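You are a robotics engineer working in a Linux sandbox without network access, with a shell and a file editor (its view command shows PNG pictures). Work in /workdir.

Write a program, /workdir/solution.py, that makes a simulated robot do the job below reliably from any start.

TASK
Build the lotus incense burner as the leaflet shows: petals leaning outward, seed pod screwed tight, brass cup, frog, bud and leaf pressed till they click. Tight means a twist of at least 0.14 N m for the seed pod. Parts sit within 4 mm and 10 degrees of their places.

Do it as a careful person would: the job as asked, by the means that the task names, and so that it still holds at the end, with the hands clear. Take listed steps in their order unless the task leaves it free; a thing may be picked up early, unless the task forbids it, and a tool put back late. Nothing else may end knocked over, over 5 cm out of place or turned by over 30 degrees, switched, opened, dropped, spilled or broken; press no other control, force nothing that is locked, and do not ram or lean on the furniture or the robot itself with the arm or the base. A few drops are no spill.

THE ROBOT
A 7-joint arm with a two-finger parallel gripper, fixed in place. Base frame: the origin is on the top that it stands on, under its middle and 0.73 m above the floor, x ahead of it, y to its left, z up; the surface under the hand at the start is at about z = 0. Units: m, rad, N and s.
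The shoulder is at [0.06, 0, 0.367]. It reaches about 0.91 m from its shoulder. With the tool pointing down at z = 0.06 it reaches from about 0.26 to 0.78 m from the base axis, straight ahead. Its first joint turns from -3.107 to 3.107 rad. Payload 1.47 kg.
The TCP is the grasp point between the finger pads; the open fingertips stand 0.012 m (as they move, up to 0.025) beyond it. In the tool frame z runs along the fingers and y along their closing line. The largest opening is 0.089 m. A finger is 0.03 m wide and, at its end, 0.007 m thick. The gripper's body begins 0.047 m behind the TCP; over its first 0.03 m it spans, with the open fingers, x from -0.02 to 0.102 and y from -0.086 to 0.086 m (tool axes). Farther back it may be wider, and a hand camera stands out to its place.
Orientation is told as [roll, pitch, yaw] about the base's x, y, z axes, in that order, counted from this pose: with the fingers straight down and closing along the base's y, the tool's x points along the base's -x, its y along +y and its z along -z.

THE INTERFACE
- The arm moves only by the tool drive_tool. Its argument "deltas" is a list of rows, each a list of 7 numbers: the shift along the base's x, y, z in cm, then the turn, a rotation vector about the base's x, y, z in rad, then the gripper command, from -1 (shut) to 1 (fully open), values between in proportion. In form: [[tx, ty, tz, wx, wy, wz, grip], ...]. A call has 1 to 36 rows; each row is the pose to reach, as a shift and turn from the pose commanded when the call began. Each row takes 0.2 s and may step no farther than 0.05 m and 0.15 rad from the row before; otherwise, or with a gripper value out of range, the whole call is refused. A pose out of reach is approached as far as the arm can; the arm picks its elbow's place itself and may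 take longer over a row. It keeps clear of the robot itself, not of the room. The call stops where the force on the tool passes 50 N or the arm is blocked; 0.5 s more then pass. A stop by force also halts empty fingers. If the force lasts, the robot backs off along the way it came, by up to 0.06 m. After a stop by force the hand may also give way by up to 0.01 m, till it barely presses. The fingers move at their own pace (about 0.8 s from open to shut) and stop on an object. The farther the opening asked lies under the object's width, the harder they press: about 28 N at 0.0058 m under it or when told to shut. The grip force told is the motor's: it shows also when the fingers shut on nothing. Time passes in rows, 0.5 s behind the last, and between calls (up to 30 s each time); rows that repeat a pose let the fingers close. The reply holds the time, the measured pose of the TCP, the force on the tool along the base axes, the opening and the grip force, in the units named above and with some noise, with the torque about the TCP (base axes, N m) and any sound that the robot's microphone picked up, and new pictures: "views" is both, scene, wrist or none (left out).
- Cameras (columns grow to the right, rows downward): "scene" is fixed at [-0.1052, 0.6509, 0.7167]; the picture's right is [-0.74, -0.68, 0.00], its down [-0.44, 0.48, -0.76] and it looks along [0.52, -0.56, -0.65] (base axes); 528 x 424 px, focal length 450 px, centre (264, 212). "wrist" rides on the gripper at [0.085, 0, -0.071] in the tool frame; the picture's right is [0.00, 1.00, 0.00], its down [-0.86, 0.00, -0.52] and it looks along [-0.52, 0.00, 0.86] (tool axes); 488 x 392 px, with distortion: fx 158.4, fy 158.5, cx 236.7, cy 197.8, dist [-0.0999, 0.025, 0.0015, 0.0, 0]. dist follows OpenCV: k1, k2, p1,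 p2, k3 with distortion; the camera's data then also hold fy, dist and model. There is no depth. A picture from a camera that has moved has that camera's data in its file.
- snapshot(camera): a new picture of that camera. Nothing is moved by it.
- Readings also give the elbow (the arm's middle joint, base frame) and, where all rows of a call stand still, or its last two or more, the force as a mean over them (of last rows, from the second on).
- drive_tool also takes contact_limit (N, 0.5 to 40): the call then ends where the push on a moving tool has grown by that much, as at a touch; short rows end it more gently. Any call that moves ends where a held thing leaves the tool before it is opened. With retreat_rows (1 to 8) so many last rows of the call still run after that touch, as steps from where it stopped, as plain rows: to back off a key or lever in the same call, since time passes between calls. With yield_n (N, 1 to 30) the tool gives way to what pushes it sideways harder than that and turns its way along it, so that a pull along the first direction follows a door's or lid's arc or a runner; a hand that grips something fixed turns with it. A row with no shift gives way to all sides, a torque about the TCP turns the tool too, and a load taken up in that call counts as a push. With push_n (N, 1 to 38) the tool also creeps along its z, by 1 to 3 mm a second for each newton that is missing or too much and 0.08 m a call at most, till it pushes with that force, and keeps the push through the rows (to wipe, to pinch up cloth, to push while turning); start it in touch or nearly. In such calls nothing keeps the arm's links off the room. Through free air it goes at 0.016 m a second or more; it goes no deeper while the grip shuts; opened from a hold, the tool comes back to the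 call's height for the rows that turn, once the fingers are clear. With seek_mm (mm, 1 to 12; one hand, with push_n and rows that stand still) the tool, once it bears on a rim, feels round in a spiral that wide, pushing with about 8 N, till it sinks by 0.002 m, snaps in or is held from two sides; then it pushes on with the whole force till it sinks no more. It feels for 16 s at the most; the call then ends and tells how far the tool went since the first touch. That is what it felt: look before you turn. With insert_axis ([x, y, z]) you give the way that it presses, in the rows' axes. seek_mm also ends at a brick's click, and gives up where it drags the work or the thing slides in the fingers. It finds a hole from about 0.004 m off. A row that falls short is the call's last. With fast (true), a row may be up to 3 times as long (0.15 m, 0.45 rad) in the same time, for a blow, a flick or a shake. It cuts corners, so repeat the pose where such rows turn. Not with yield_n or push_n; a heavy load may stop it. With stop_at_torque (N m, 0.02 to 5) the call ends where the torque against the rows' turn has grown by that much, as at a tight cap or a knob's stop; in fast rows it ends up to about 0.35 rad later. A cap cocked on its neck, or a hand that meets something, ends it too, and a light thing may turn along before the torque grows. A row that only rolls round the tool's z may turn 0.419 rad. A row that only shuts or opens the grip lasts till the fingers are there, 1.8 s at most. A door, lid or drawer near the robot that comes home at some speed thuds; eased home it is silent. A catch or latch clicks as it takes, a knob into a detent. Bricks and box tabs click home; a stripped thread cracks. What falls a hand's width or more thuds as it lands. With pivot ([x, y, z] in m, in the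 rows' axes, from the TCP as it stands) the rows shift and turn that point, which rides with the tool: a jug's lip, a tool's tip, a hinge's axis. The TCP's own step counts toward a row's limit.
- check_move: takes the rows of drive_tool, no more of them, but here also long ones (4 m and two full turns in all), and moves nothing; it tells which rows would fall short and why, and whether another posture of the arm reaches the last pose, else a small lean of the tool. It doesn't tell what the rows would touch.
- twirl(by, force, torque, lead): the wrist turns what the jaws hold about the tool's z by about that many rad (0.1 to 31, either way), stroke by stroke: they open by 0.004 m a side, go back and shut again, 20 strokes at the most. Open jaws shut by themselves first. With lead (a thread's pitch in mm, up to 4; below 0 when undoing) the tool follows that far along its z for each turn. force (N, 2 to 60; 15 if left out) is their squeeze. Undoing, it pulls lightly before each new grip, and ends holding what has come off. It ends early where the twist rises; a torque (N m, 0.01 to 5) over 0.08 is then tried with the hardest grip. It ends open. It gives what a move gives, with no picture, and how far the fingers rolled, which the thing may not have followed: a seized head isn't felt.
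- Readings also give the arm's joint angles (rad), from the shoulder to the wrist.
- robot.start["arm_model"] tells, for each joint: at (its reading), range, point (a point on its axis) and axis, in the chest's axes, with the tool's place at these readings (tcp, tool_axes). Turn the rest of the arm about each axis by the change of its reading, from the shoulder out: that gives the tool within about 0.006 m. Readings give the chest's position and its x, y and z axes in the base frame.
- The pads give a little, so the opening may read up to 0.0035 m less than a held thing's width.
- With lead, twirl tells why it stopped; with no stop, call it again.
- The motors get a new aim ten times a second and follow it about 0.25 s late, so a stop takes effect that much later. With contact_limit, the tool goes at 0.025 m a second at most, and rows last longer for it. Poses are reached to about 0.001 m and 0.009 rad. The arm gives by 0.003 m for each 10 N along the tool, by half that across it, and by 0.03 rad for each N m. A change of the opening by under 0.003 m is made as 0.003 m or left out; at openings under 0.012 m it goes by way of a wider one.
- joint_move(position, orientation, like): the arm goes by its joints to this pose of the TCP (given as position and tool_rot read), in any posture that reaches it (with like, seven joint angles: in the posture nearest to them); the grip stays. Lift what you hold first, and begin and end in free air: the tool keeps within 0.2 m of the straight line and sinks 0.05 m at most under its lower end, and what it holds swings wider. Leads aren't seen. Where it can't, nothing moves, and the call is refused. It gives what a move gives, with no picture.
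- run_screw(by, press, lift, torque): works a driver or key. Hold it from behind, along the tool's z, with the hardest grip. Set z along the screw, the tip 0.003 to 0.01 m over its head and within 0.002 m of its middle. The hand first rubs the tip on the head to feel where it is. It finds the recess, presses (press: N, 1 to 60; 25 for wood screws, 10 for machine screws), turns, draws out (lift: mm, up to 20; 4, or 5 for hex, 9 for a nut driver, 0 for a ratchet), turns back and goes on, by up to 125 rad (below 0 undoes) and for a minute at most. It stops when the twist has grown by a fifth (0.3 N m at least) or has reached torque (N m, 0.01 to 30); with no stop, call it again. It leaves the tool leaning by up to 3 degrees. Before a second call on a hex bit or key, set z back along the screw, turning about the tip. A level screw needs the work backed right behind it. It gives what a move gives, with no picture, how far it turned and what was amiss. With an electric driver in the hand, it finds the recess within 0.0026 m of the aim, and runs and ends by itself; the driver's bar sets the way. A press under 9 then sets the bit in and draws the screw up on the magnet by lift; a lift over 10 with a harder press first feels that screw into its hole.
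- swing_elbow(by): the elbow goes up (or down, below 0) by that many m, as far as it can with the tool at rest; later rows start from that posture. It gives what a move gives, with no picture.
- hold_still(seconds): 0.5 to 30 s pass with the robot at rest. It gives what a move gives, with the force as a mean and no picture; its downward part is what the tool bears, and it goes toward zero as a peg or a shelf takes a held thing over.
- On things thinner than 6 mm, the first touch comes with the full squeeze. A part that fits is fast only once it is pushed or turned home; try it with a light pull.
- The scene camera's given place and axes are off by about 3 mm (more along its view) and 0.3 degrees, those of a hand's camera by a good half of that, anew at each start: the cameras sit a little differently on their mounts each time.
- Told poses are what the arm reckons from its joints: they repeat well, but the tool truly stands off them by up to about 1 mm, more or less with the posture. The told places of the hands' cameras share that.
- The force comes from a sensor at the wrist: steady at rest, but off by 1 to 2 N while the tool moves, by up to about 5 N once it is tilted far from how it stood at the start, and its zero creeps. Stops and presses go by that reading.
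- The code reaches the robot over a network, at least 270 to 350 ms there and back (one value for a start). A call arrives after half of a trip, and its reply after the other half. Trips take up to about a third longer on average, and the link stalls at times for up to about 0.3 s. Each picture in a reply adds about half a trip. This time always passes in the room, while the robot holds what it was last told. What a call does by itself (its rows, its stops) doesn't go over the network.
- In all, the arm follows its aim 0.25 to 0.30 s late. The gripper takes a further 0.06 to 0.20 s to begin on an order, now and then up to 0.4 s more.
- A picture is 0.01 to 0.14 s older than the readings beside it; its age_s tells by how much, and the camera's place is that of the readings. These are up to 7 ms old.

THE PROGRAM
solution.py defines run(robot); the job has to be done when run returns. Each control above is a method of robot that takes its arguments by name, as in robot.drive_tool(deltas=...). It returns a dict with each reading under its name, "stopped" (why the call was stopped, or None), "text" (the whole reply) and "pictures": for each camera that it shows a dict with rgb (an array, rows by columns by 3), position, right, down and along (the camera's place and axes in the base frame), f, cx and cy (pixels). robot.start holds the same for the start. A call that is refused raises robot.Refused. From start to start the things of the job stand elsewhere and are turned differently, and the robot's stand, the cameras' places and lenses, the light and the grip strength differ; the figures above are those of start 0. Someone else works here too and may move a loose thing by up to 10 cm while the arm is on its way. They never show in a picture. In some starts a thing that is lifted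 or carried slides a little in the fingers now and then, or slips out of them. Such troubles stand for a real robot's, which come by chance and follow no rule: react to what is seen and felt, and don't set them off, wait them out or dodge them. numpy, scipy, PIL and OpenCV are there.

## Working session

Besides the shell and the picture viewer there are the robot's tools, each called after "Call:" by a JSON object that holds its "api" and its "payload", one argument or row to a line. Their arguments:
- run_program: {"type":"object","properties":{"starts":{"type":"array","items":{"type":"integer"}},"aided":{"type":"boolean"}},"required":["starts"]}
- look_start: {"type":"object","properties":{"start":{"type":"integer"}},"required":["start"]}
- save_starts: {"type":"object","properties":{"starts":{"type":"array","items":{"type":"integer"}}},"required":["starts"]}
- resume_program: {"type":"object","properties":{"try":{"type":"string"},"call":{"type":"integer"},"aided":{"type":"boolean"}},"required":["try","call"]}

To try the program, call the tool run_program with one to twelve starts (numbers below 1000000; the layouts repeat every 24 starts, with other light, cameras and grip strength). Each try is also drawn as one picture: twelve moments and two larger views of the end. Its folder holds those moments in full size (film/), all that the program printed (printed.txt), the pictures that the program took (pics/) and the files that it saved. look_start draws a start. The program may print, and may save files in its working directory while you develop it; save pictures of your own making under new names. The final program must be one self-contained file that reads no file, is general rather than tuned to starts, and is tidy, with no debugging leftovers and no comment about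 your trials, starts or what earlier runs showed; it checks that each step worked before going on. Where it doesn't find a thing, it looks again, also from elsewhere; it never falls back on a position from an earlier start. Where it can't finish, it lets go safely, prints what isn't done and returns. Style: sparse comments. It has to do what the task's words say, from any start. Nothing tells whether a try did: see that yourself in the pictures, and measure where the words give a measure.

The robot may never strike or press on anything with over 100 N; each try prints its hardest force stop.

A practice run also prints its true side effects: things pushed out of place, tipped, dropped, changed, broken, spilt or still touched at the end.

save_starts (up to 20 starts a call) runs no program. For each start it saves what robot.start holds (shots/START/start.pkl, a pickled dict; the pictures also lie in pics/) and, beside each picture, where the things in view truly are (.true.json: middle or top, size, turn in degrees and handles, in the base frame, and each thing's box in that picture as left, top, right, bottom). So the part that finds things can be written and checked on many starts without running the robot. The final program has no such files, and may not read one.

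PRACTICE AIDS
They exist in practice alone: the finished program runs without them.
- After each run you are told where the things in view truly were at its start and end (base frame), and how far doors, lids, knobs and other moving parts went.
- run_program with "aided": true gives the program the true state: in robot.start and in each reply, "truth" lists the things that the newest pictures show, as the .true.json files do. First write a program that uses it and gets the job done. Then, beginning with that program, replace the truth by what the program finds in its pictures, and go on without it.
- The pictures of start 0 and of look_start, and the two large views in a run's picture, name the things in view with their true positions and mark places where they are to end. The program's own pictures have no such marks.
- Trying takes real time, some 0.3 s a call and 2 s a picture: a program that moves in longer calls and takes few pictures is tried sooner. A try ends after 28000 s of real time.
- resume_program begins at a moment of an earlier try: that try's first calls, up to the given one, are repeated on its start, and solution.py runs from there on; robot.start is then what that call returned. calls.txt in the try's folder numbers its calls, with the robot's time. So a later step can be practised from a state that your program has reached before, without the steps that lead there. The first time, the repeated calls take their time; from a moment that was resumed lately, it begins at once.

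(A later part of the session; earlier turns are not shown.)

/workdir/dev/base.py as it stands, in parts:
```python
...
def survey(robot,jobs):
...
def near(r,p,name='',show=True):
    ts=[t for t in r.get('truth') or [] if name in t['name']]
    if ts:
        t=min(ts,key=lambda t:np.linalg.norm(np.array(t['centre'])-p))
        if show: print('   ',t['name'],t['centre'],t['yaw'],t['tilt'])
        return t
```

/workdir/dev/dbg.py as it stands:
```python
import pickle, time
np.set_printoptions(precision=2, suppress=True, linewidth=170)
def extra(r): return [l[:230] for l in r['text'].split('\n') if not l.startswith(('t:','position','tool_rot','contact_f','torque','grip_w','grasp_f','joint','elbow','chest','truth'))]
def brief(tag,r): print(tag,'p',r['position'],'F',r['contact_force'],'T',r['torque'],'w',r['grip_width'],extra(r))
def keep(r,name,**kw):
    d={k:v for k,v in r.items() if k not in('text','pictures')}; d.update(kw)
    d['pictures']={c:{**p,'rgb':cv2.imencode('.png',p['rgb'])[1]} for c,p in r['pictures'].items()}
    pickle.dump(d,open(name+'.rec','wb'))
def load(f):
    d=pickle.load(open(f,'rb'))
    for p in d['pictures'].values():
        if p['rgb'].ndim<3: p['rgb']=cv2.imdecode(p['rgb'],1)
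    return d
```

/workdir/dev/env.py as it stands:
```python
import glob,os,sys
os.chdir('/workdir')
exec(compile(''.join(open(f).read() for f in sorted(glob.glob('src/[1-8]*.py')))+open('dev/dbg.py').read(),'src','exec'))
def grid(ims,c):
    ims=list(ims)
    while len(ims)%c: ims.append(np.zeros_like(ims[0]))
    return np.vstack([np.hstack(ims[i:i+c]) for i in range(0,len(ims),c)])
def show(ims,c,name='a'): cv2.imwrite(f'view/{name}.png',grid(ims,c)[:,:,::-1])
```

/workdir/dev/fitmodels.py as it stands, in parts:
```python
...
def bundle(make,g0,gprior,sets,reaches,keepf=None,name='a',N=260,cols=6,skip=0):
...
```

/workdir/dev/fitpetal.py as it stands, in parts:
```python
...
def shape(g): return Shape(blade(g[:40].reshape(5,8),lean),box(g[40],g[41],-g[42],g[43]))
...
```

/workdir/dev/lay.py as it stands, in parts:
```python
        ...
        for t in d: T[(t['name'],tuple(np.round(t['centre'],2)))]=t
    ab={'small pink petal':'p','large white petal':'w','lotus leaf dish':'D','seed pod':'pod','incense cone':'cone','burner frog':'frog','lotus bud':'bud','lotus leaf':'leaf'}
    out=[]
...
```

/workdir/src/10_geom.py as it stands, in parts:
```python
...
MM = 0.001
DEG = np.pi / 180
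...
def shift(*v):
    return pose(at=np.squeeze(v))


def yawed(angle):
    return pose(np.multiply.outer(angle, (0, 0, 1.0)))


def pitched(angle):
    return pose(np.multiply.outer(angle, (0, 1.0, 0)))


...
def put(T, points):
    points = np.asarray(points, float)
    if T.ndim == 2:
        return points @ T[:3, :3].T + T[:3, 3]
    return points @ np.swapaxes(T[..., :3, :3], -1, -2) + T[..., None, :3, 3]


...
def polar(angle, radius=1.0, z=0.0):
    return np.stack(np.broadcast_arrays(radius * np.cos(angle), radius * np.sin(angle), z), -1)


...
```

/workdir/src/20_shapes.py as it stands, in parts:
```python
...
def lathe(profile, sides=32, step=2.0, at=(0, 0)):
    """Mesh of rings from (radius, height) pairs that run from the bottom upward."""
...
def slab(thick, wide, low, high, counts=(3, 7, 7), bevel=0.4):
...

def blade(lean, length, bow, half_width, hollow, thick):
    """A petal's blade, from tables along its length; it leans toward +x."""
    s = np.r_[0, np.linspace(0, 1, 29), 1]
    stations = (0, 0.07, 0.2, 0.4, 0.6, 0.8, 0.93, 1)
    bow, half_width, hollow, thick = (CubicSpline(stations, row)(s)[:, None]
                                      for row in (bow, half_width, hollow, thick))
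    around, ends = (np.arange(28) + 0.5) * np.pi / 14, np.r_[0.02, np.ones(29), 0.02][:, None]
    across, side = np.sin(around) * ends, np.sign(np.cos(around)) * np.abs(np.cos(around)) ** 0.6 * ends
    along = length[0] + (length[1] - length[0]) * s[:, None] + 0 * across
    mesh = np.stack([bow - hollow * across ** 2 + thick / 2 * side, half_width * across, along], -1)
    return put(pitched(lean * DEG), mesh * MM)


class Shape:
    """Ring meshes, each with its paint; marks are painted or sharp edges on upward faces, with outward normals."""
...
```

View /workdir/view/w.png

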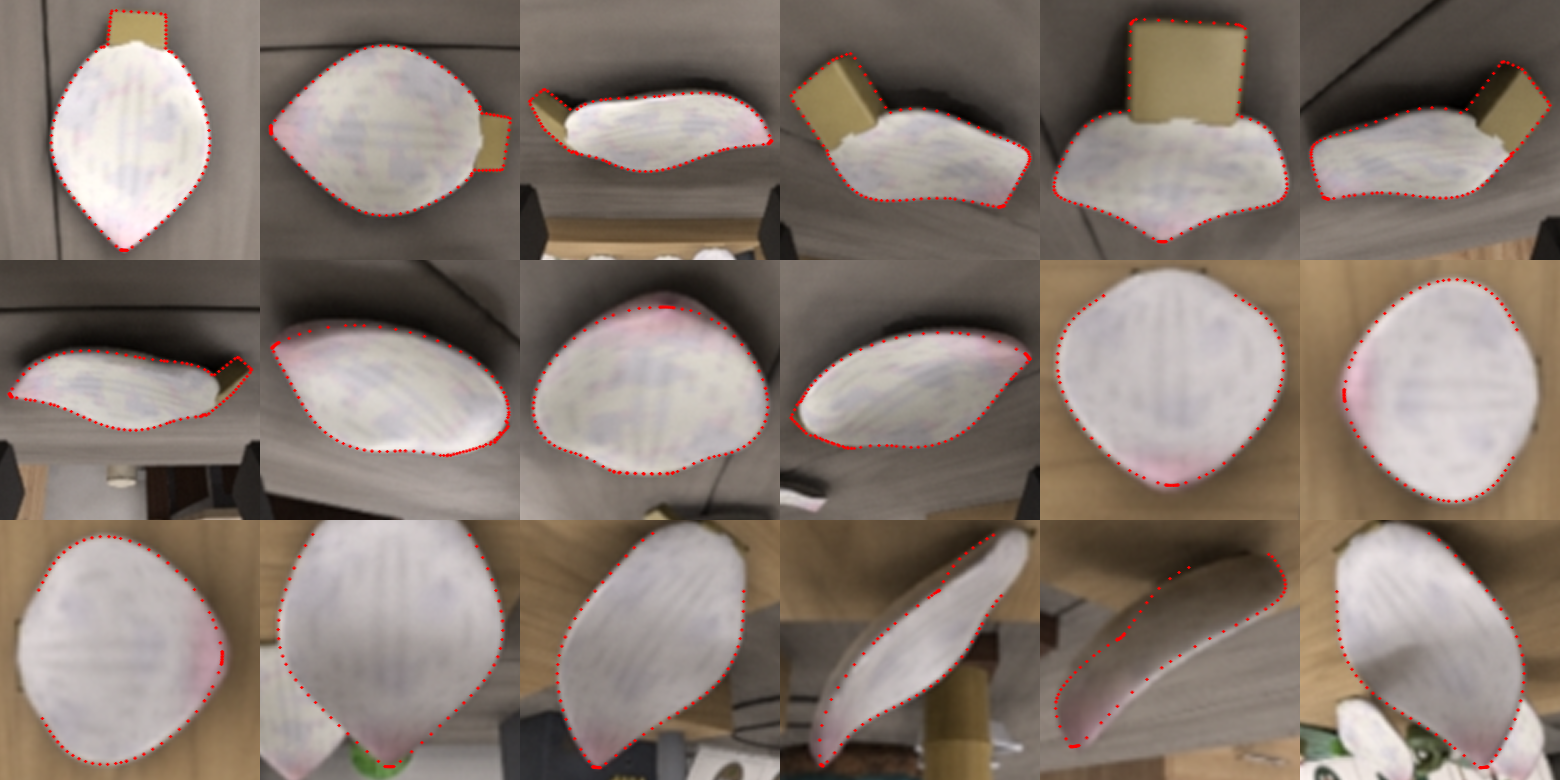

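```bash
cd /workdir && python - <<'E'
import pickle
print({t['name']:t['size'] for t in pickle.load(open('runs/012_start24/truth.pkl','rb')) if 'petal' in t['name']})
E
cat > dev/f_petal.py <<'E'
exec(open('dev/fitmodels.py').read())
kind=sys.argv[1]
def edges(v,uv,m,reach,sign=None):
    t=np.arange(-reach-2,reach+2.01,0.5)
    q=uv[:,None]+t[:,None]*m[:,None]; s=m[:,None,::-1]*[0.7,-0.7]
    P=(v.at(q)+v.at(q+s)+v.at(q-s))/3
    G=P[:,2:]-P[:,:-2]; t=t[1:-1]
    L=G.mean(-1,keepdims=True); g=np.sqrt(L[...,0]**2+3*((G-L)**2).sum(-1))
    pk=(g[:,1:-1]>=g[:,2:])&(g[:,1:-1]>g[:,:-2])&(np.abs(t[1:-1])<=reach)&(g[:,1:-1]>3)
    sc=pk*np.minimum(g[:,1:-1],10)*np.exp(-0.5*(t[1:-1]/reach)**2)
    k=sc.argmax(1)+1; r=np.arange(len(k)); a,b,c=g[r,k-1],g[r,k],g[r,k+1]
    off=t[k]+0.25*(a-c)/np.minimum(a-2*b+c,-1e-6); st=b*(sc.max(1)>0)
    return np.where(st>0,off,0),st
F.edges=edges
lean=39 if kind=='w' else 22.5
SS=np.array((0, 0.07, 0.2, 0.4, 0.6, 0.8, 0.93, 1))
def tabs(g):
    w=g[2:10]; bow=np.polyval(g[10:14][::-1],SS); cup=(g[14]+g[15]*(SS-.4))*(w/w.max())**g[16]; th=np.polyval(g[17:20][::-1],SS)*np.r_[np.ones(7),g[20]]
    return bow,w,cup,th
def make(g): return Shape((blade(lean,g[:2],*tabs(g)),0),(slab(g[21],g[22],-13,g[23]),1))
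o=pickle.load(open(f'dev/petal2_{kind}.cal','rb'))
g0=np.r_[o[:2],o[10:18],-.7,19,-18,0,5.5,0,1.5,5,0,-1,.5,5.7,o[35],.4]
pr=np.r_[1,1,[1]*8,1,5,5,5,1,2,.5,.3,.5,.5,.2,.3,.3,.5]
def T(c,yaw,tilt,mid): R=yawed(yaw*DEG)@pitched(tilt*DEG); return shift(c)@R@shift(-np.array(mid)/1000)
pp=[2e-3]*3+[.03]*3
if kind=='w': sets=[('wl',T([.0313,.4632,.0065],86,51.5,[17,0,16.4]),pp),('ws',T([.245,.5194,.0365],0,2,[17,0,16.4]),pp)]
else: sets=[('pl',T([.3098,-.254,.005],-144,69,[9,0,18.5]),pp),('ps',T([.2377,-.085,.039],0,2,[9,0,18.5]),pp)]
g,ims=bundle(make,g0,pr,sets,[3,3,2.5,2,2,2,1.5,1.5,1.5,1.2],lambda k,P,W:W[:,2]>(0.0235 if k else -1))
print(g,'\n',np.array(tabs(g)).round(1).tolist()); pickle.dump(g,open(f'dev/petal3_{kind}.cal','wb'))
show([ims[i] for i in ((3,4,8,9,10,11,12,15,16,17,18,5) if kind=='w' else (1,3,4,5,6,7,8,9,10,11,12,13))],6,kind)
E
python dev/f_petal.py w & python dev/f_petal.py p > /tmp/p.txt; wait; cat /tmp/p.txt; python -c "
import cv2,numpy as np
cv2.imwrite('/workdir/view/a.png',np.vstack([cv2.imread('/workdir/view/w.png'),cv2.imread('/workdir/view/p.png')]))"
```

```text
{'small pink petal': [0.024, 0.034, 0.064], 'large white petal': [0.041, 0.046, 0.06], 'petal rack': [0.22, 0.21, 0.02]}
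res 0.15468820362813035 0.22064923189819236
tilt 51.275569611107315 origin [ 29.86 439.95   9.4 ] mid [ 31.17 463.21   6.62] z -0.7776233127887132 11.834731345560781
tilt 2.046135304790774 origin [227.73 519.31  20.67] mid [245.05 519.5   36.49] z 7.5796875455016455 65.23741113259358
bbox [ -2.98 -23.04 -13.  ] [36.48 23.04 45.88] widest [15.14 23.04 21.3 ]
[ -1.78  58.23   7.79  12.68  18.39  22.85  21.77  14.29   6.64   1.39  -0.13  23.64 -18.24  -5.89   8.12  -4.98   2.81   4.54  -0.98  -1.64   0.41   5.89  15.72   0.54] 
 [[-0.1, 1.4, 3.8, 6.0, 6.2, 4.1, 1.4, -0.6], [7.8, 12.7, 18.4, 22.9, 21.8, 14.3, 6.6, 1.4], [0.5, 1.9, 5.0, 8.1, 6.2, 1.6, 0.2, 0.0], [4.5, 4.5, 4.3, 3.9, 3.4, 2.7, 2.2, 0.8]]
res 0.15584256943807626 0.21655571160407627
tilt 68.88585787945952 origin [ 326.39 -242.06    6.32] mid [ 309.84 -253.84    5.03] z -0.8963362680547565 9.060311673176582
tilt 3.459860616179646 origin [227.97 -84.77  20.91] mid [237.59 -84.9   38.85] z 7.753920616849383 69.73733695813416
bbox [ -3.1  -17.25 -13.  ] [20.15 17.25 49.99] widest [ 6.61 17.25 18.79]
[ -1.58  53.07   5.65   9.68  14.61  17.36  15.04   9.27   4.36   1.15  -0.27  18.3  -21.5    1.8    4.85  -1.08   2.22   4.86  -0.46  -0.93   0.49   5.73  11.78   0.42] 
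 [[-0.3, 0.9, 2.5, 3.7, 3.4, 1.5, -0.4, -1.7], [5.7, 9.7, 14.6, 17.4, 15.0, 9.3, 4.4, 1.2], [0.4, 1.4, 3.5, 4.9, 3.4, 1.1, 0.2, 0.0], [4.9, 4.8, 4.7, 4.5, 4.2, 3.9, 3.6, 1.7]]
```

View /workdir/view/a.png

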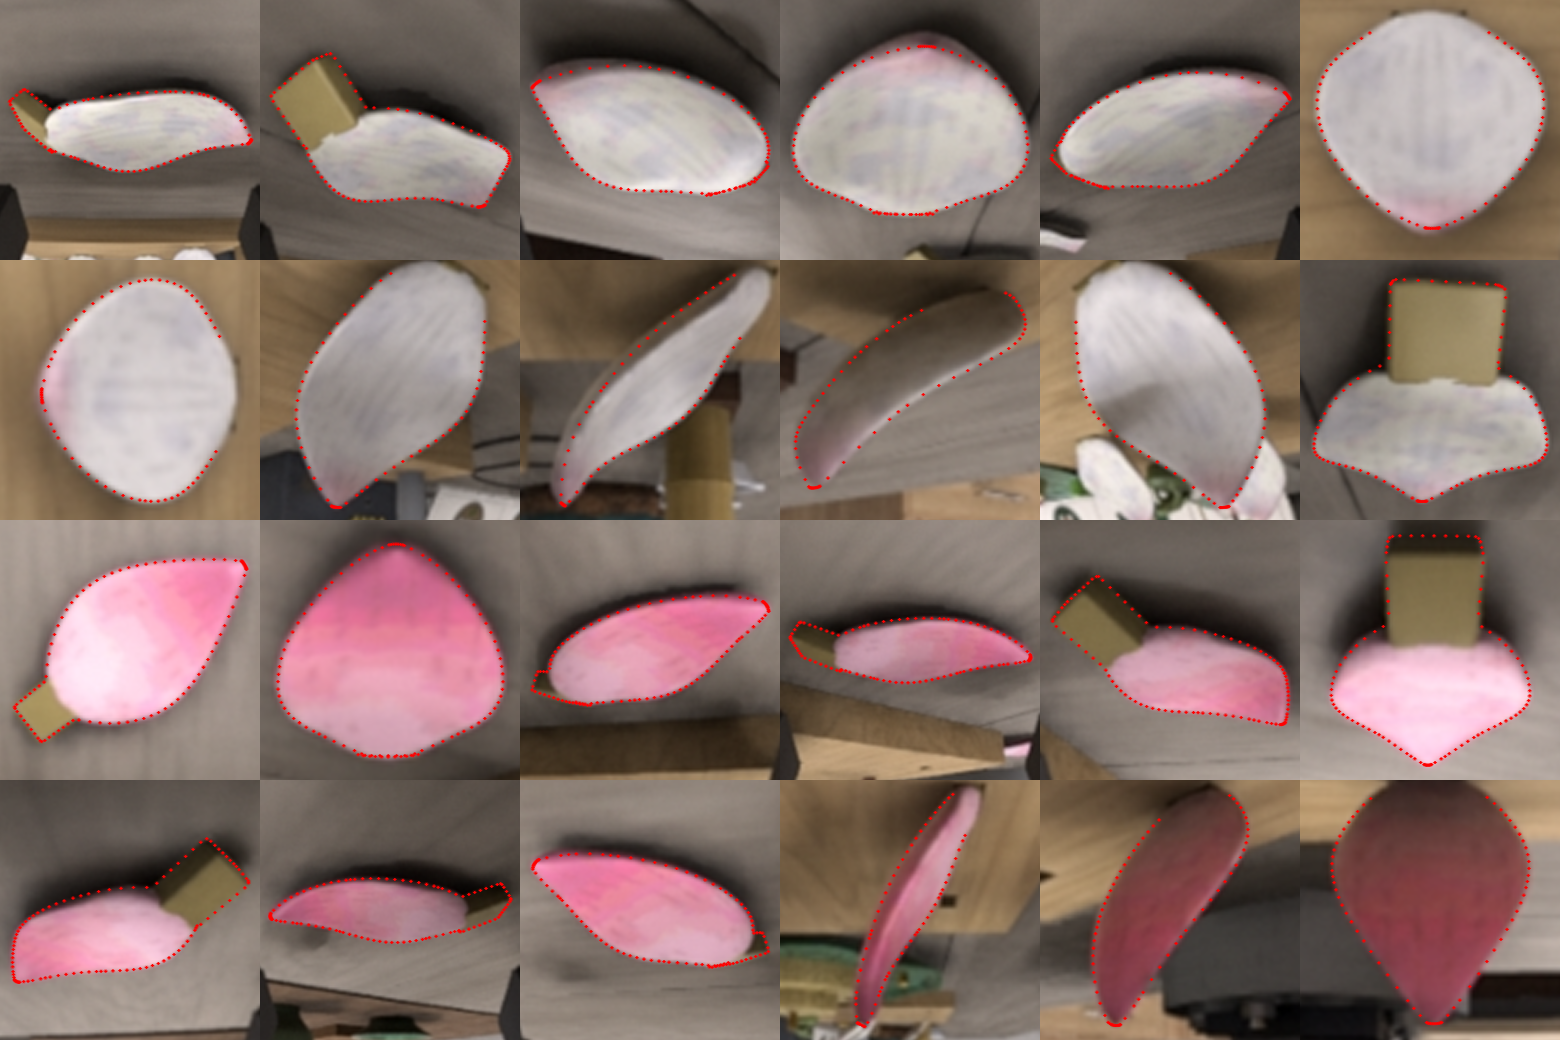

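```bash
cd /workdir && python - <<'E'
s=open('dev/f_petal.py').read()
s=s.replace("def T(c,","""if kind=='w':
    g0=pickle.load(open('dev/petal3_w.cal','rb')); g0[17:21]=[4.9,-.3,-.5,.5]; g0[10:14]+=[.2,.3,.6,0]; g0[14]+=.3; g0[15]=-2; g0[16]=2.2; g0[1]+=.6; pr[17:21]=.02
def T(c,""").replace("petal3_{kind}","petal4_{kind}").replace("[3,3,2.5,2,2,2,1.5,1.5,1.5,1.2]","[2,1.5,1.5,1.5,1.2,1.2,1.2]")
open('dev/f_petal.py','w').write(s)
E
python dev/f_petal.py w &
cat > dev/f_round.py <<'E'
exec(open('dev/fitmodels.py').read())
def lat(P,counts):
    P=np.array(P,float); R=np.vstack([P[:1]]+[np.linspace(a,b,c+1)[1:] for a,b,c in zip(P,P[1:],counts)])
    return (polar(np.arange(32)*np.pi/16,np.maximum(R[:,:1],.01)*(1+(np.pi/32)**2/3),R[:,1:]))*MM
def job(name,P,c,yaw,tilt,zs=1.,keep=None,free=.03):
    P=np.array(P,float); counts=[max(1,int(norm(b-a)/2)) for a,b in zip(P,P[1:])]
    pr=np.tile([1.,zs],(len(P),1)); pr[[0,-1],0]=.001; pr[:2,1]=.001
    T=shift(c)@yawed(yaw*DEG)@pitched(tilt*DEG)@shift(0,0,-P[-1,1]/2000)
    def make(g): Q=g.reshape(-1,2).copy(); Q[-1,1]=Q[-2,1]+(P[-1,1]-P[-2,1]); return Shape((lat(Q,counts),0))
    print(name); g,ims=bundle(make,P.ravel(),pr.ravel(),[(name,T,[2e-3,2e-3,2e-3 if tilt else 3e-4,free,free,1e-4])],[5,4,3,3,2,2,1.5,1.5],keep)
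    print(g.reshape(-1,2).round(1).tolist()); return ims
ims=job('pod',[(0,0),(9.2,0),(10,12),(17.8,27),(18.5,41),(17.5,42),(0,42)],(.378,-.025,.041),0,0,free=.003)
ims+=job('cup',[(0,0),(8.6,0),(9,.5),(9,18.5),(8.6,19),(0,19)],(.458,-.05,.0095),0,0,.3,free=.003)
ims+=job('cone',[(0,0),(5.8,0),(5.8,19),(3.8,27),(1.2,33.5),(0,34)],(.495,-.142,.017),0,0,free=.003)
ims+=job('frog',[(0,0),(16,0),(17,1.5),(17,11),(15.5,13.5),(0,14)],(.383,.39,.027),0,0,.5,lambda k,P,W:P[:,2]<.012,free=.003)[::2]
ims+=job('bud',[(0,0),(2.6,0),(3,78),(7,79),(11.5,86),(13,94),(11.5,104),(7,113),(1.2,122.5),(0,123)],(.378,-.138,.066),0,2,1.,lambda k,P,W:W[:,2]>.023)
ims+=job('leaf',[(0,0),(2.2,0),(3.6,10),(3.8,73),(22,78),(27,83),(27,88),(25,91),(0,91)],(.475,.496,.0155),-113,74,1.5)
show(ims,6,'b')
E
python dev/f_round.py; wait;  python -c "
import cv2,numpy as np
cv2.imwrite('/workdir/view/a.png',np.vstack([cv2.imread('/workdir/view/w.png'),cv2.imread('/workdir/view/b.png')]))"
```

```text
pod
res 0.1309563499294944 0.2293552330483435
tilt 0.015123553693966379 origin [377.76 -24.33  20.03] mid [377.77 -24.33  40.87] z 20.026342454413015 61.71715210682263
bbox [-18.7 -18.7  -0. ] [18.7  18.7  41.68] widest [ 0.  18.7 40.1]
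[[0.0, 0.0], [10.4, -0.0], [11.6, 13.0], [18.6, 27.3], [18.6, 41.1], [18.3, 41.7], [0.0, 42.0]]
cup
res 0.11580414000473196 0.2510598117624347
tilt 0.018500621710344296 origin [457.5 -50.1  -0. ] mid [457.5  -50.11   9.39] z -0.003668151099066158 18.786980464097383
bbox [-8.99 -8.99  0.  ] [ 8.99  8.99 18.79] widest [ 0.    8.99 17.56]
[[0.0, 0.0], [8.1, 0.0], [8.5, 0.6], [9.0, 18.6], [8.7, 18.8], [0.0, 19.0]]
cone
res 0.107740613858108 0.1272090126931814
tilt 0.018806541513929884 origin [ 495.16 -141.98    0.23] mid [ 495.16 -141.99   17.21] z 0.23042920110828924 33.934542377814566
bbox [-6.22 -6.22  0.  ] [ 6.22  6.22 33.7 ] widest [0.   6.22 1.03]
[[0.0, 0.0], [6.2, 0.0], [5.9, 18.6], [3.3, 26.9], [1.0, 33.5], [0.0, 34.0]]
frog
res 0.1926680350402771 0.2396558584608897
tilt 0.011556504841995803 origin [382.72 390.6   20.19] mid [382.71 390.6   27.19] z 20.182229928458153 34.14993083894293
bbox [-17.03 -17.03   0.  ] [17.03 17.03 13.96] widest [ 0.   17.03  9.7 ]
[[0.0, 0.0], [15.9, 0.0], [16.8, 1.5], [17.0, 10.9], [15.5, 13.5], [0.0, 14.0]]
bud
res 0.17464604303811776 0.2763465774045907
tilt 4.756166791060143 origin [ 376.19 -133.11    4.37] mid [ 376.19 -138.19   65.45] z 4.170265194190359 126.34182857719378
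bbox [-12.81 -12.81   0.  ] [ 12.81  12.81 122.34] widest [  0.    12.81 101.59]
[[0.0, 0.0], [2.4, 0.0], [2.8, 78.3], [6.9, 81.1], [7.7, 86.7], [12.4, 92.4], [12.8, 102.6], [8.5, 113.2], [1.3, 122.1], [0.0, 123.0]]
leaf
res 0.2595818593477235 0.526535074174742
tilt 77.8055521383295 origin [492.92 537.45   6.08] mid [475.55 496.48  15.7 ] z -1.6468047331760216 50.98805691757683
bbox [-26.87 -26.87  -0.  ] [26.87 26.87 91.07] widest [ 2.65 26.87 88.25]
[[0.0, 0.0], [3.0, -0.0], [1.7, 10.5], [4.9, 71.8], [22.5, 77.5], [25.6, 84.4], [27.0, 88.2], [25.0, 91.1], [0.0, 91.0]]
res 0.16684605798110697 0.22466554596959712
tilt 51.03524860917959 origin [ 29.92 439.95   9.44] mid [ 31.42 463.56   6.23] z -0.7938175433583762 11.93858516108708
tilt 1.6479356826500127 origin [227.61 519.41  20.49] mid [245.45 519.38  36.36] z 7.414651398363186 65.1766309456221
bbox [ -3.17 -23.04 -13.  ] [37.93 23.04 45.75] widest [15.25 23.04 21.08]
[ -2.13  58.42   7.17  12.33  18.16  22.8   21.79  14.23   6.67   1.5    0.09  21.72 -14.22  -7.13   7.93  -4.79   2.66   4.9   -0.3   -0.5    0.51   5.9   15.7    0.57] 
 [[0.1, 1.5, 3.8, 6.1, 6.5, 4.7, 2.3, 0.5], [7.2, 12.3, 18.2, 22.8, 21.8, 14.2, 6.7, 1.5], [0.5, 1.9, 4.8, 7.9, 6.2, 1.7, 0.2, 0.0], [4.9, 4.9, 4.8, 4.7, 4.5, 4.3, 4.2, 2.1]]
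```

View /workdir/view/a.png

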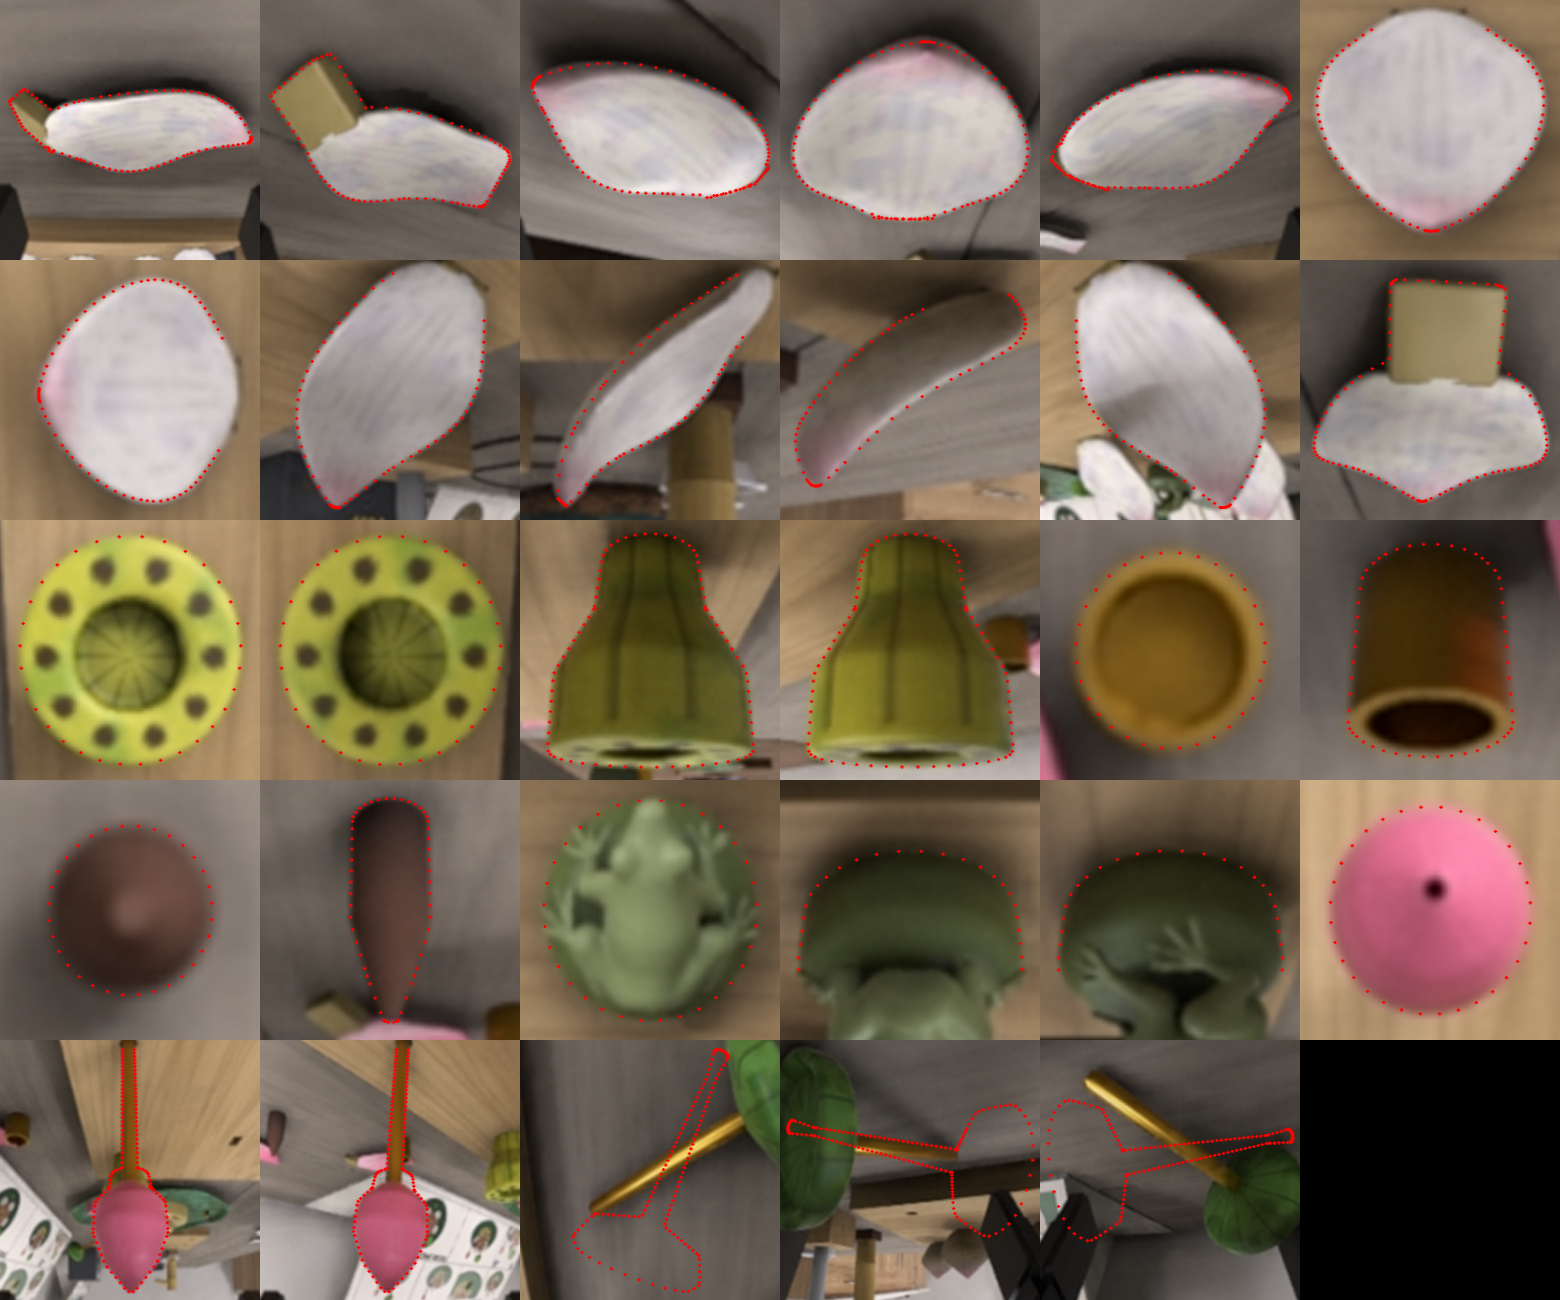

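```bash
cd /workdir && python - <<'E'
s=open('src/20_shapes.py').read()
s=s.replace("def blade(","""def egg(centre, radii, pitch=0.0):
    angles = np.linspace(0, np.pi, 11)
    ball = lathe(np.c_[np.sin(angles), -np.cos(angles)], 16)
    return put(shift(np.multiply(centre, MM)) @ pitched(pitch * DEG), ball * radii)


def blade(""")
open('src/20_shapes.py','w').write(s)
s=open('dev/f_round.py').read()
s=s[:s.index("ims=job('pod'")]+"""
ims=job('bud',[(0,0),(2.4,0),(3,87.5),(8,88.5),(12,94),(13,100),(12,106),(8,114),(1.2,122.5),(0,123)],(.376,-.1382,.0655),-104,4.7,.7,lambda k,P,W:W[:,2]>.023)
ims+=job('leaf',[(0,0),(2.2,0),(3.2,10),(3.8,73),(22,78),(27,83),(27,88),(25,91),(0,91)],(.475,.496,.0155),30,74,1.5)
def make(g):
    return Shape((lathe([(0,0),(15.9,0),(17,1.7),(17,11),(15.5,13.5),(0,14)]),0),(egg((g[0],0,g[1]),g[2:5],g[5]),0),(egg((g[6],0,g[7]),g[8:11],g[11]),0),*[(egg((g[12],s*g[13],g[14]),g[15:18],0),0) for s in (1,-1)],*[(egg((g[18],s*g[19],g[20]),(g[21],)*3,0),0) for s in (1,-1)])
g0=np.array([-2,22,14,7,6,-30, 10,28.5,6.5,5.5,3.5,-15, -7,9,18.5,7,4,4.5, 9.5,3.3,31,2.])
g,im=bundle(make,g0,[1,1,1,1,1,5]*2+[1]*9+[.3],[('frog',shift(.3827,.3906,.0202)@yawed(np.pi),[1e-3]*3+[1e-3]*3)],[5,4,3,3,2,2,1.5]); print(g.round(1).tolist())
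show(ims+im,6,'a')
"""
open('dev/f_round2.py','w').write(s)
E
python dev/f_round2.py
```

```text
bud
res 0.15201279815288604 0.23903710906494416
tilt 4.791939406670417 origin [ 376.15 -133.15    3.28] mid [ 376.13 -138.31   64.88] z 3.0835467770820277 126.28792141403228
bbox [-13.04 -13.04   0.  ] [ 13.04  13.04 123.38] widest [  1.28  13.04 100.81]
[[0.0, 0.0], [2.3, 0.0], [3.0, 87.5], [7.7, 88.2], [11.9, 92.8], [13.1, 100.8], [12.0, 105.9], [8.8, 114.1], [1.4, 123.1], [0.0, 123.0]]
leaf
res 0.22872891113144256 0.3059115266152848
tilt 74.48359119167777 origin [436.22 474.82   2.86] mid [474.4  496.49  15.05] z -0.9083966086957597 53.0862812839733
bbox [-27.4 -27.4  -0. ] [27.4  27.4  91.13] widest [ 0.   27.4  86.55]
[[0.0, 0.0], [2.9, -0.0], [3.3, 9.3], [3.7, 74.6], [22.4, 79.6], [27.1, 83.0], [27.4, 87.7], [27.0, 91.1], [0.0, 91.0]]
res 0.2934713338655346 0.4072948317243486
tilt 0.010991314186877564 origin [382.69 390.53  19.95] mid [382.69 390.54  36.39] z 19.941961255437313 52.86986413216779
bbox [-17.05 -17.05   0.  ] [17.05 17.05 32.92] widest [ 0.   17.05  2.63]
[-1.9, 23.2, 13.7, 7.1, 6.7, -27.1, 6.9, 29.6, 6.9, 5.4, 3.1, -10.1, -6.0, 8.7, 19.5, 6.6, 2.9, 5.9, 6.7, 3.1, 30.8, 2.2]
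```

View /workdir/view/a.png

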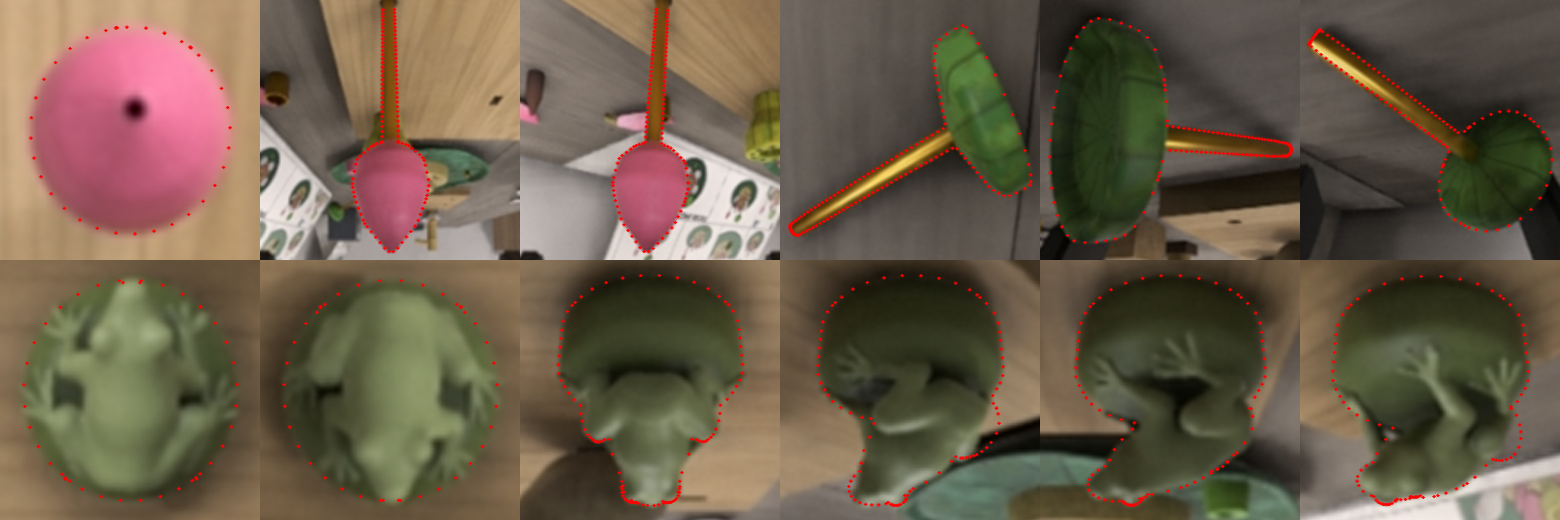

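```bash
cd /workdir && cat > src/25_parts.py <<'E'
# ---------------------------------------------------------------- the parts

TOP, WOOD, DARK, GLAZE, KHAKI, WHITE, PINK, BRASS, LIME, MOSS, GREEN, BROWN = range(12)
RACK_TOP = 20 * MM
TAB = 13 * MM
PINK_SEATS = yawed((180 + 72 * np.arange(5)) * DEG) @ shift(25.5 * MM, 0, 41 * MM)
WHITE_SEATS = yawed(72 * np.arange(5) * DEG) @ shift(46 * MM, 0, 27 * MM)
GREEN_SOCKET, PINK_SOCKET, PEG = (76.05, 55.25), (76.05, -55.25), (-88, 0)


def ring_marks(at, radius, z, count):
    outward = polar(np.arange(count) * 2 * np.pi / count)
    return list(np.stack([(outward * radius + (*at, z)) * MM, outward], 1))


def slot_marks(seats, width):
    edge = [((s * 3, u * width, 0), (s, 0, 0)) for s in (1, -1) for u in np.linspace(-0.33, 0.33, 5)]
    edge += [((u, s * width / 2, 0), (0, s, 0)) for s in (1, -1) for u in (-0.8, 0.8)]
    return [(put(T, np.multiply(at, MM)), T[:3, :3] @ out) for T in seats for at, out in edge]


def socket(at):
    return lathe([(11.5, 13), (9.8, 24.5), (9.3, 25), (0, 25)], 24, at=at)


HUB = Shape((lathe([(57.1, 14), (57.1, 25.5), (56.6, 26.5), (55.6, 27), (35, 27), (35, 39.5), (34.5, 40.5),
                    (33.5, 41), (3.8, 41), (3.8, 55), (0, 55)], 96), KHAKI),
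            (socket(GREEN_SOCKET), GREEN), (socket(PINK_SOCKET), PINK),
            marks=slot_marks(PINK_SEATS, 12) + slot_marks(WHITE_SEATS, 16)
            + ring_marks(GREEN_SOCKET, 3.8, 25, 8) + ring_marks(PINK_SOCKET, 3.8, 25, 8))
DISH = Shape((lathe([(116, 0), (120, 14), (114, 15), (100, 11), (58, 10)], 120, 4), GLAZE),
             *zip(HUB.meshes, (KHAKI, GREEN, PINK)), (lathe([(2.9, 10), (2.9, 20), (0, 20)], 8, at=PEG), BRASS))


class Kind:
    """A sort of part. Its z points up in the finished burner; hold is the middle of its grip, across y."""

    def __init__(self, name, shape, hold, width, lies, spins=True):
        self.name, self.shape, self.spins = name, shape, spins
        self.hold, self.width = np.multiply(hold, MM), width * MM
        self.lies = np.multiply(lies, DEG)

    def resting(self, tilt, height=0.0):
        """Its pose at that tilt on a flat top, with the hold over the origin."""
        T = pitched(tilt) @ shift(-self.hold)
        return shift(0, 0, height - put(T, self.shape.points)[:, 2].min()) @ T


PINK_PETAL = Kind('pink petal', Shape(
    (blade(22.5, (-1.6, 53.1), (-0.3, 0.9, 2.5, 3.7, 3.4, 1.5, -0.4, -1.7), (5.7, 9.7, 14.6, 17.4, 15, 9.3, 4.4, 1.2),
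           (0.4, 1.4, 3.5, 4.9, 3.4, 1.1, 0.2, 0), (4.9, 4.8, 4.7, 4.5, 4.2, 3.9, 3.6, 1.7)), PINK),
    (slab(5.7, 11.75, -13, 0.4), KHAKI)), (6.8, 0, 19), 34, (69, -113), False)
WHITE_PETAL = Kind('white petal', Shape(
    (blade(39, (-2.1, 58.4), (0.1, 1.5, 3.8, 6.1, 6.5, 4.7, 2.3, 0.5), (7.2, 12.3, 18.2, 22.8, 21.8, 14.2, 6.7, 1.5),
           (0.5, 1.9, 4.8, 7.9, 6.2, 1.7, 0.2, 0), (4.9, 4.9, 4.8, 4.7, 4.5, 4.3, 4.2, 2.1)), WHITE),
    (slab(5.8, 15.7, -13, 0.5), KHAKI)), (15.5, 0, 21.3), 45.5, (51.5, -128), False)
POD = Kind('seed pod', Shape(
    (lathe([(0, 0), (10.4, 0), (11.6, 13), (18.6, 27.3), (18.6, 41.1), (18.1, 41.8), (9.2, 41.8), (9.2, 28), (0, 28)],
           40), LIME), marks=ring_marks((0, 0), 9.2, 41.8, 16)), (0, 0, 35), 37, (0, 73, 180))
CUP = Kind('brass cup', Shape(
    (lathe([(0, 0), (8.2, 0), (8.6, 0.6), (9, 18.6), (8.7, 19), (7, 19), (7, 3), (0, 3)], step=1.5), BRASS),
    marks=ring_marks((0, 0), 7, 19, 14)), (0, 0, 15), 18, (0, 90, 180))
CONE = Kind('incense cone', Shape(
    (lathe([(0, 0), (6.2, 0), (5.9, 18.6), (3.3, 26.9), (1, 33.5), (0, 34)], 24, 1.5), BROWN)), (0, 0, 16), 12, (0, 90))
FROG = Kind('frog', Shape(
    (lathe([(0, 0), (15.9, 0), (17, 1.7), (17, 11), (15.5, 13.5), (0, 14)], 40), MOSS),
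    (egg((-1.9, 0, 23), (13.7, 7.1, 6.5), -27), MOSS), (egg((7.5, 0, 29.5), (7, 5.3, 3.2), -10), MOSS),
    *[(egg((-3.5, y, 19), (7, 3, 4.2), -25), MOSS) for y in (8.7, -8.7)]), (0, 0, 8), 34, (0, 100, -100))
BUD = Kind('bud', Shape(
    (lathe([(0, 0), (2.3, 0), (3, 87.5)], 16, 2.5), BRASS),
    (lathe([(0, 87.5), (7.7, 88.2), (11.9, 92.8), (13.1, 99.5), (12, 105.9), (8.8, 114.1), (1.4, 123), (0, 123.2)]),
     PINK)), (0, 0, 99), 26, (0, 84))
LEAF = Kind('leaf', Shape(
    (lathe([(0, 0), (2.7, 0), (3.1, 9), (3.7, 74.6)], 16, 2.5), BRASS),
    (lathe([(0, 74.6), (3.7, 74.6), (22.4, 79.6), (26.9, 83), (27.2, 88), (26.5, 91), (0, 90)], 48), GREEN)),
    (0, 0, 86), 54, (0, 74, 180))


E
python - <<'E'
exec(open('dev/env.py').read())
for d in sorted(glob.glob('runs/01[23]_start*'))[2:10]:
    out=[]
    for f in sorted(glob.glob(d+'/*survey.rec'))+sorted(glob.glob(d+'/*near.rec'))[:3]:
        im=load(f)['pictures']['wrist']['rgb'][:220].reshape(-1,3).astype(float)+1
        l=np.log(im); c=np.c_[l[:,0]-l[:,1],l[:,2]-l[:,1]]; m=np.median(c,0)
        for k in range(5): i=norm(c-m,axis=1)<.06; m=np.median(c[i],0)
        body=np.median(load(f)['pictures']['wrist']['rgb'][330:380,180:290].reshape(-1,3),0)
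        out.append(f'({m[0]:.2f},{m[1]:.2f},{np.median(im[i,1]):.0f}|{body[1]:.0f})')
    print(d[-7:],''.join(out))
E
```

```text
start26 (0.15,-0.01,69|116)(0.12,0.02,85|132)(0.13,0.00,73|126)(0.14,0.00,71|117)(0.13,0.01,80|138)(0.14,0.00,93|144)(0.11,0.04,103|160)(0.14,-0.01,94|171)(0.15,-0.01,81|151)(0.14,0.00,77|129)(0.14,-0.01,80|143)(0.14,0.00,99|134)
start28 (0.05,-0.12,105|172)(0.05,-0.11,124|204)(0.03,-0.07,105|195)(0.02,-0.06,103|177)(0.03,-0.07,97|156)(0.05,-0.11,109|161)(0.05,-0.11,109|129)(0.01,-0.06,141|164)(0.05,-0.12,102|166)(0.06,-0.12,93|147)(0.05,-0.12,88|179)(0.05,-0.11,89|147)
start30 (0.03,-0.04,98|173)(0.02,-0.03,107|176)(0.02,-0.03,100|150)(0.04,-0.05,92|151)(0.02,-0.03,95|150)(0.03,-0.04,114|173)(0.01,0.00,112|204)(0.03,-0.03,118|175)(0.03,-0.04,96|156)(0.03,-0.05,85|131)(0.02,-0.02,106|168)(0.03,-0.04,91|170)
start31 (0.03,-0.03,126|210)(0.03,-0.04,128|238)(0.03,-0.03,130|251)(0.00,0.01,128|233)(0.02,-0.02,134|243)(0.00,0.00,155|178)(0.02,-0.02,136|162)(0.00,0.01,164|202)(0.02,-0.02,150|227)(0.03,-0.03,119|222)(0.03,-0.04,119|168)(0.04,-0.04,119|153)
start33 (0.04,-0.07,166|178)(0.05,-0.08,101|170)(0.07,-0.10,86|132)(0.07,-0.10,92|187)(0.05,-0.08,107|165)(0.08,-0.13,116|176)(0.07,-0.12,137|211)(0.08,-0.12,141|197)(0.04,-0.07,166|199)(0.07,-0.11,110|181)(0.08,-0.13,106|189)(0.05,-0.08,154|149)
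start35 (0.09,-0.12,80|141)(0.08,-0.09,92|146)(0.09,-0.11,74|129)(0.09,-0.11,87|165)(0.09,-0.11,80|149)(0.09,-0.10,118|193)(0.09,-0.10,124|180)(0.09,-0.10,127|186)(0.09,-0.11,103|162)(0.10,-0.12,93|136)(0.08,-0.09,124|168)(0.10,-0.11,107|172)
start37 (0.01,-0.06,111|189)(0.02,-0.07,107|191)(0.02,-0.07,123|214)(0.00,-0.04,118|219)(0.01,-0.06,119|202)(-0.01,-0.03,146|153)(0.01,-0.05,128|156)(-0.01,-0.03,161|159)(-0.02,-0.02,199|195)(0.01,-0.07,100|165)(0.02,-0.07,104|151)(0.02,-0.07,120|142)
start38 (0.06,-0.03,101|188)(0.06,-0.04,95|198)(0.07,-0.04,110|218)(0.06,-0.02,118|235)(0.06,-0.03,115|207)(0.03,0.00,149|164)(0.06,-0.03,138|186)(0.05,-0.02,159|181)(0.04,0.00,160|191)(0.07,-0.04,94|181)(0.07,-0.04,103|167)(0.03,-0.01,158|150)
```

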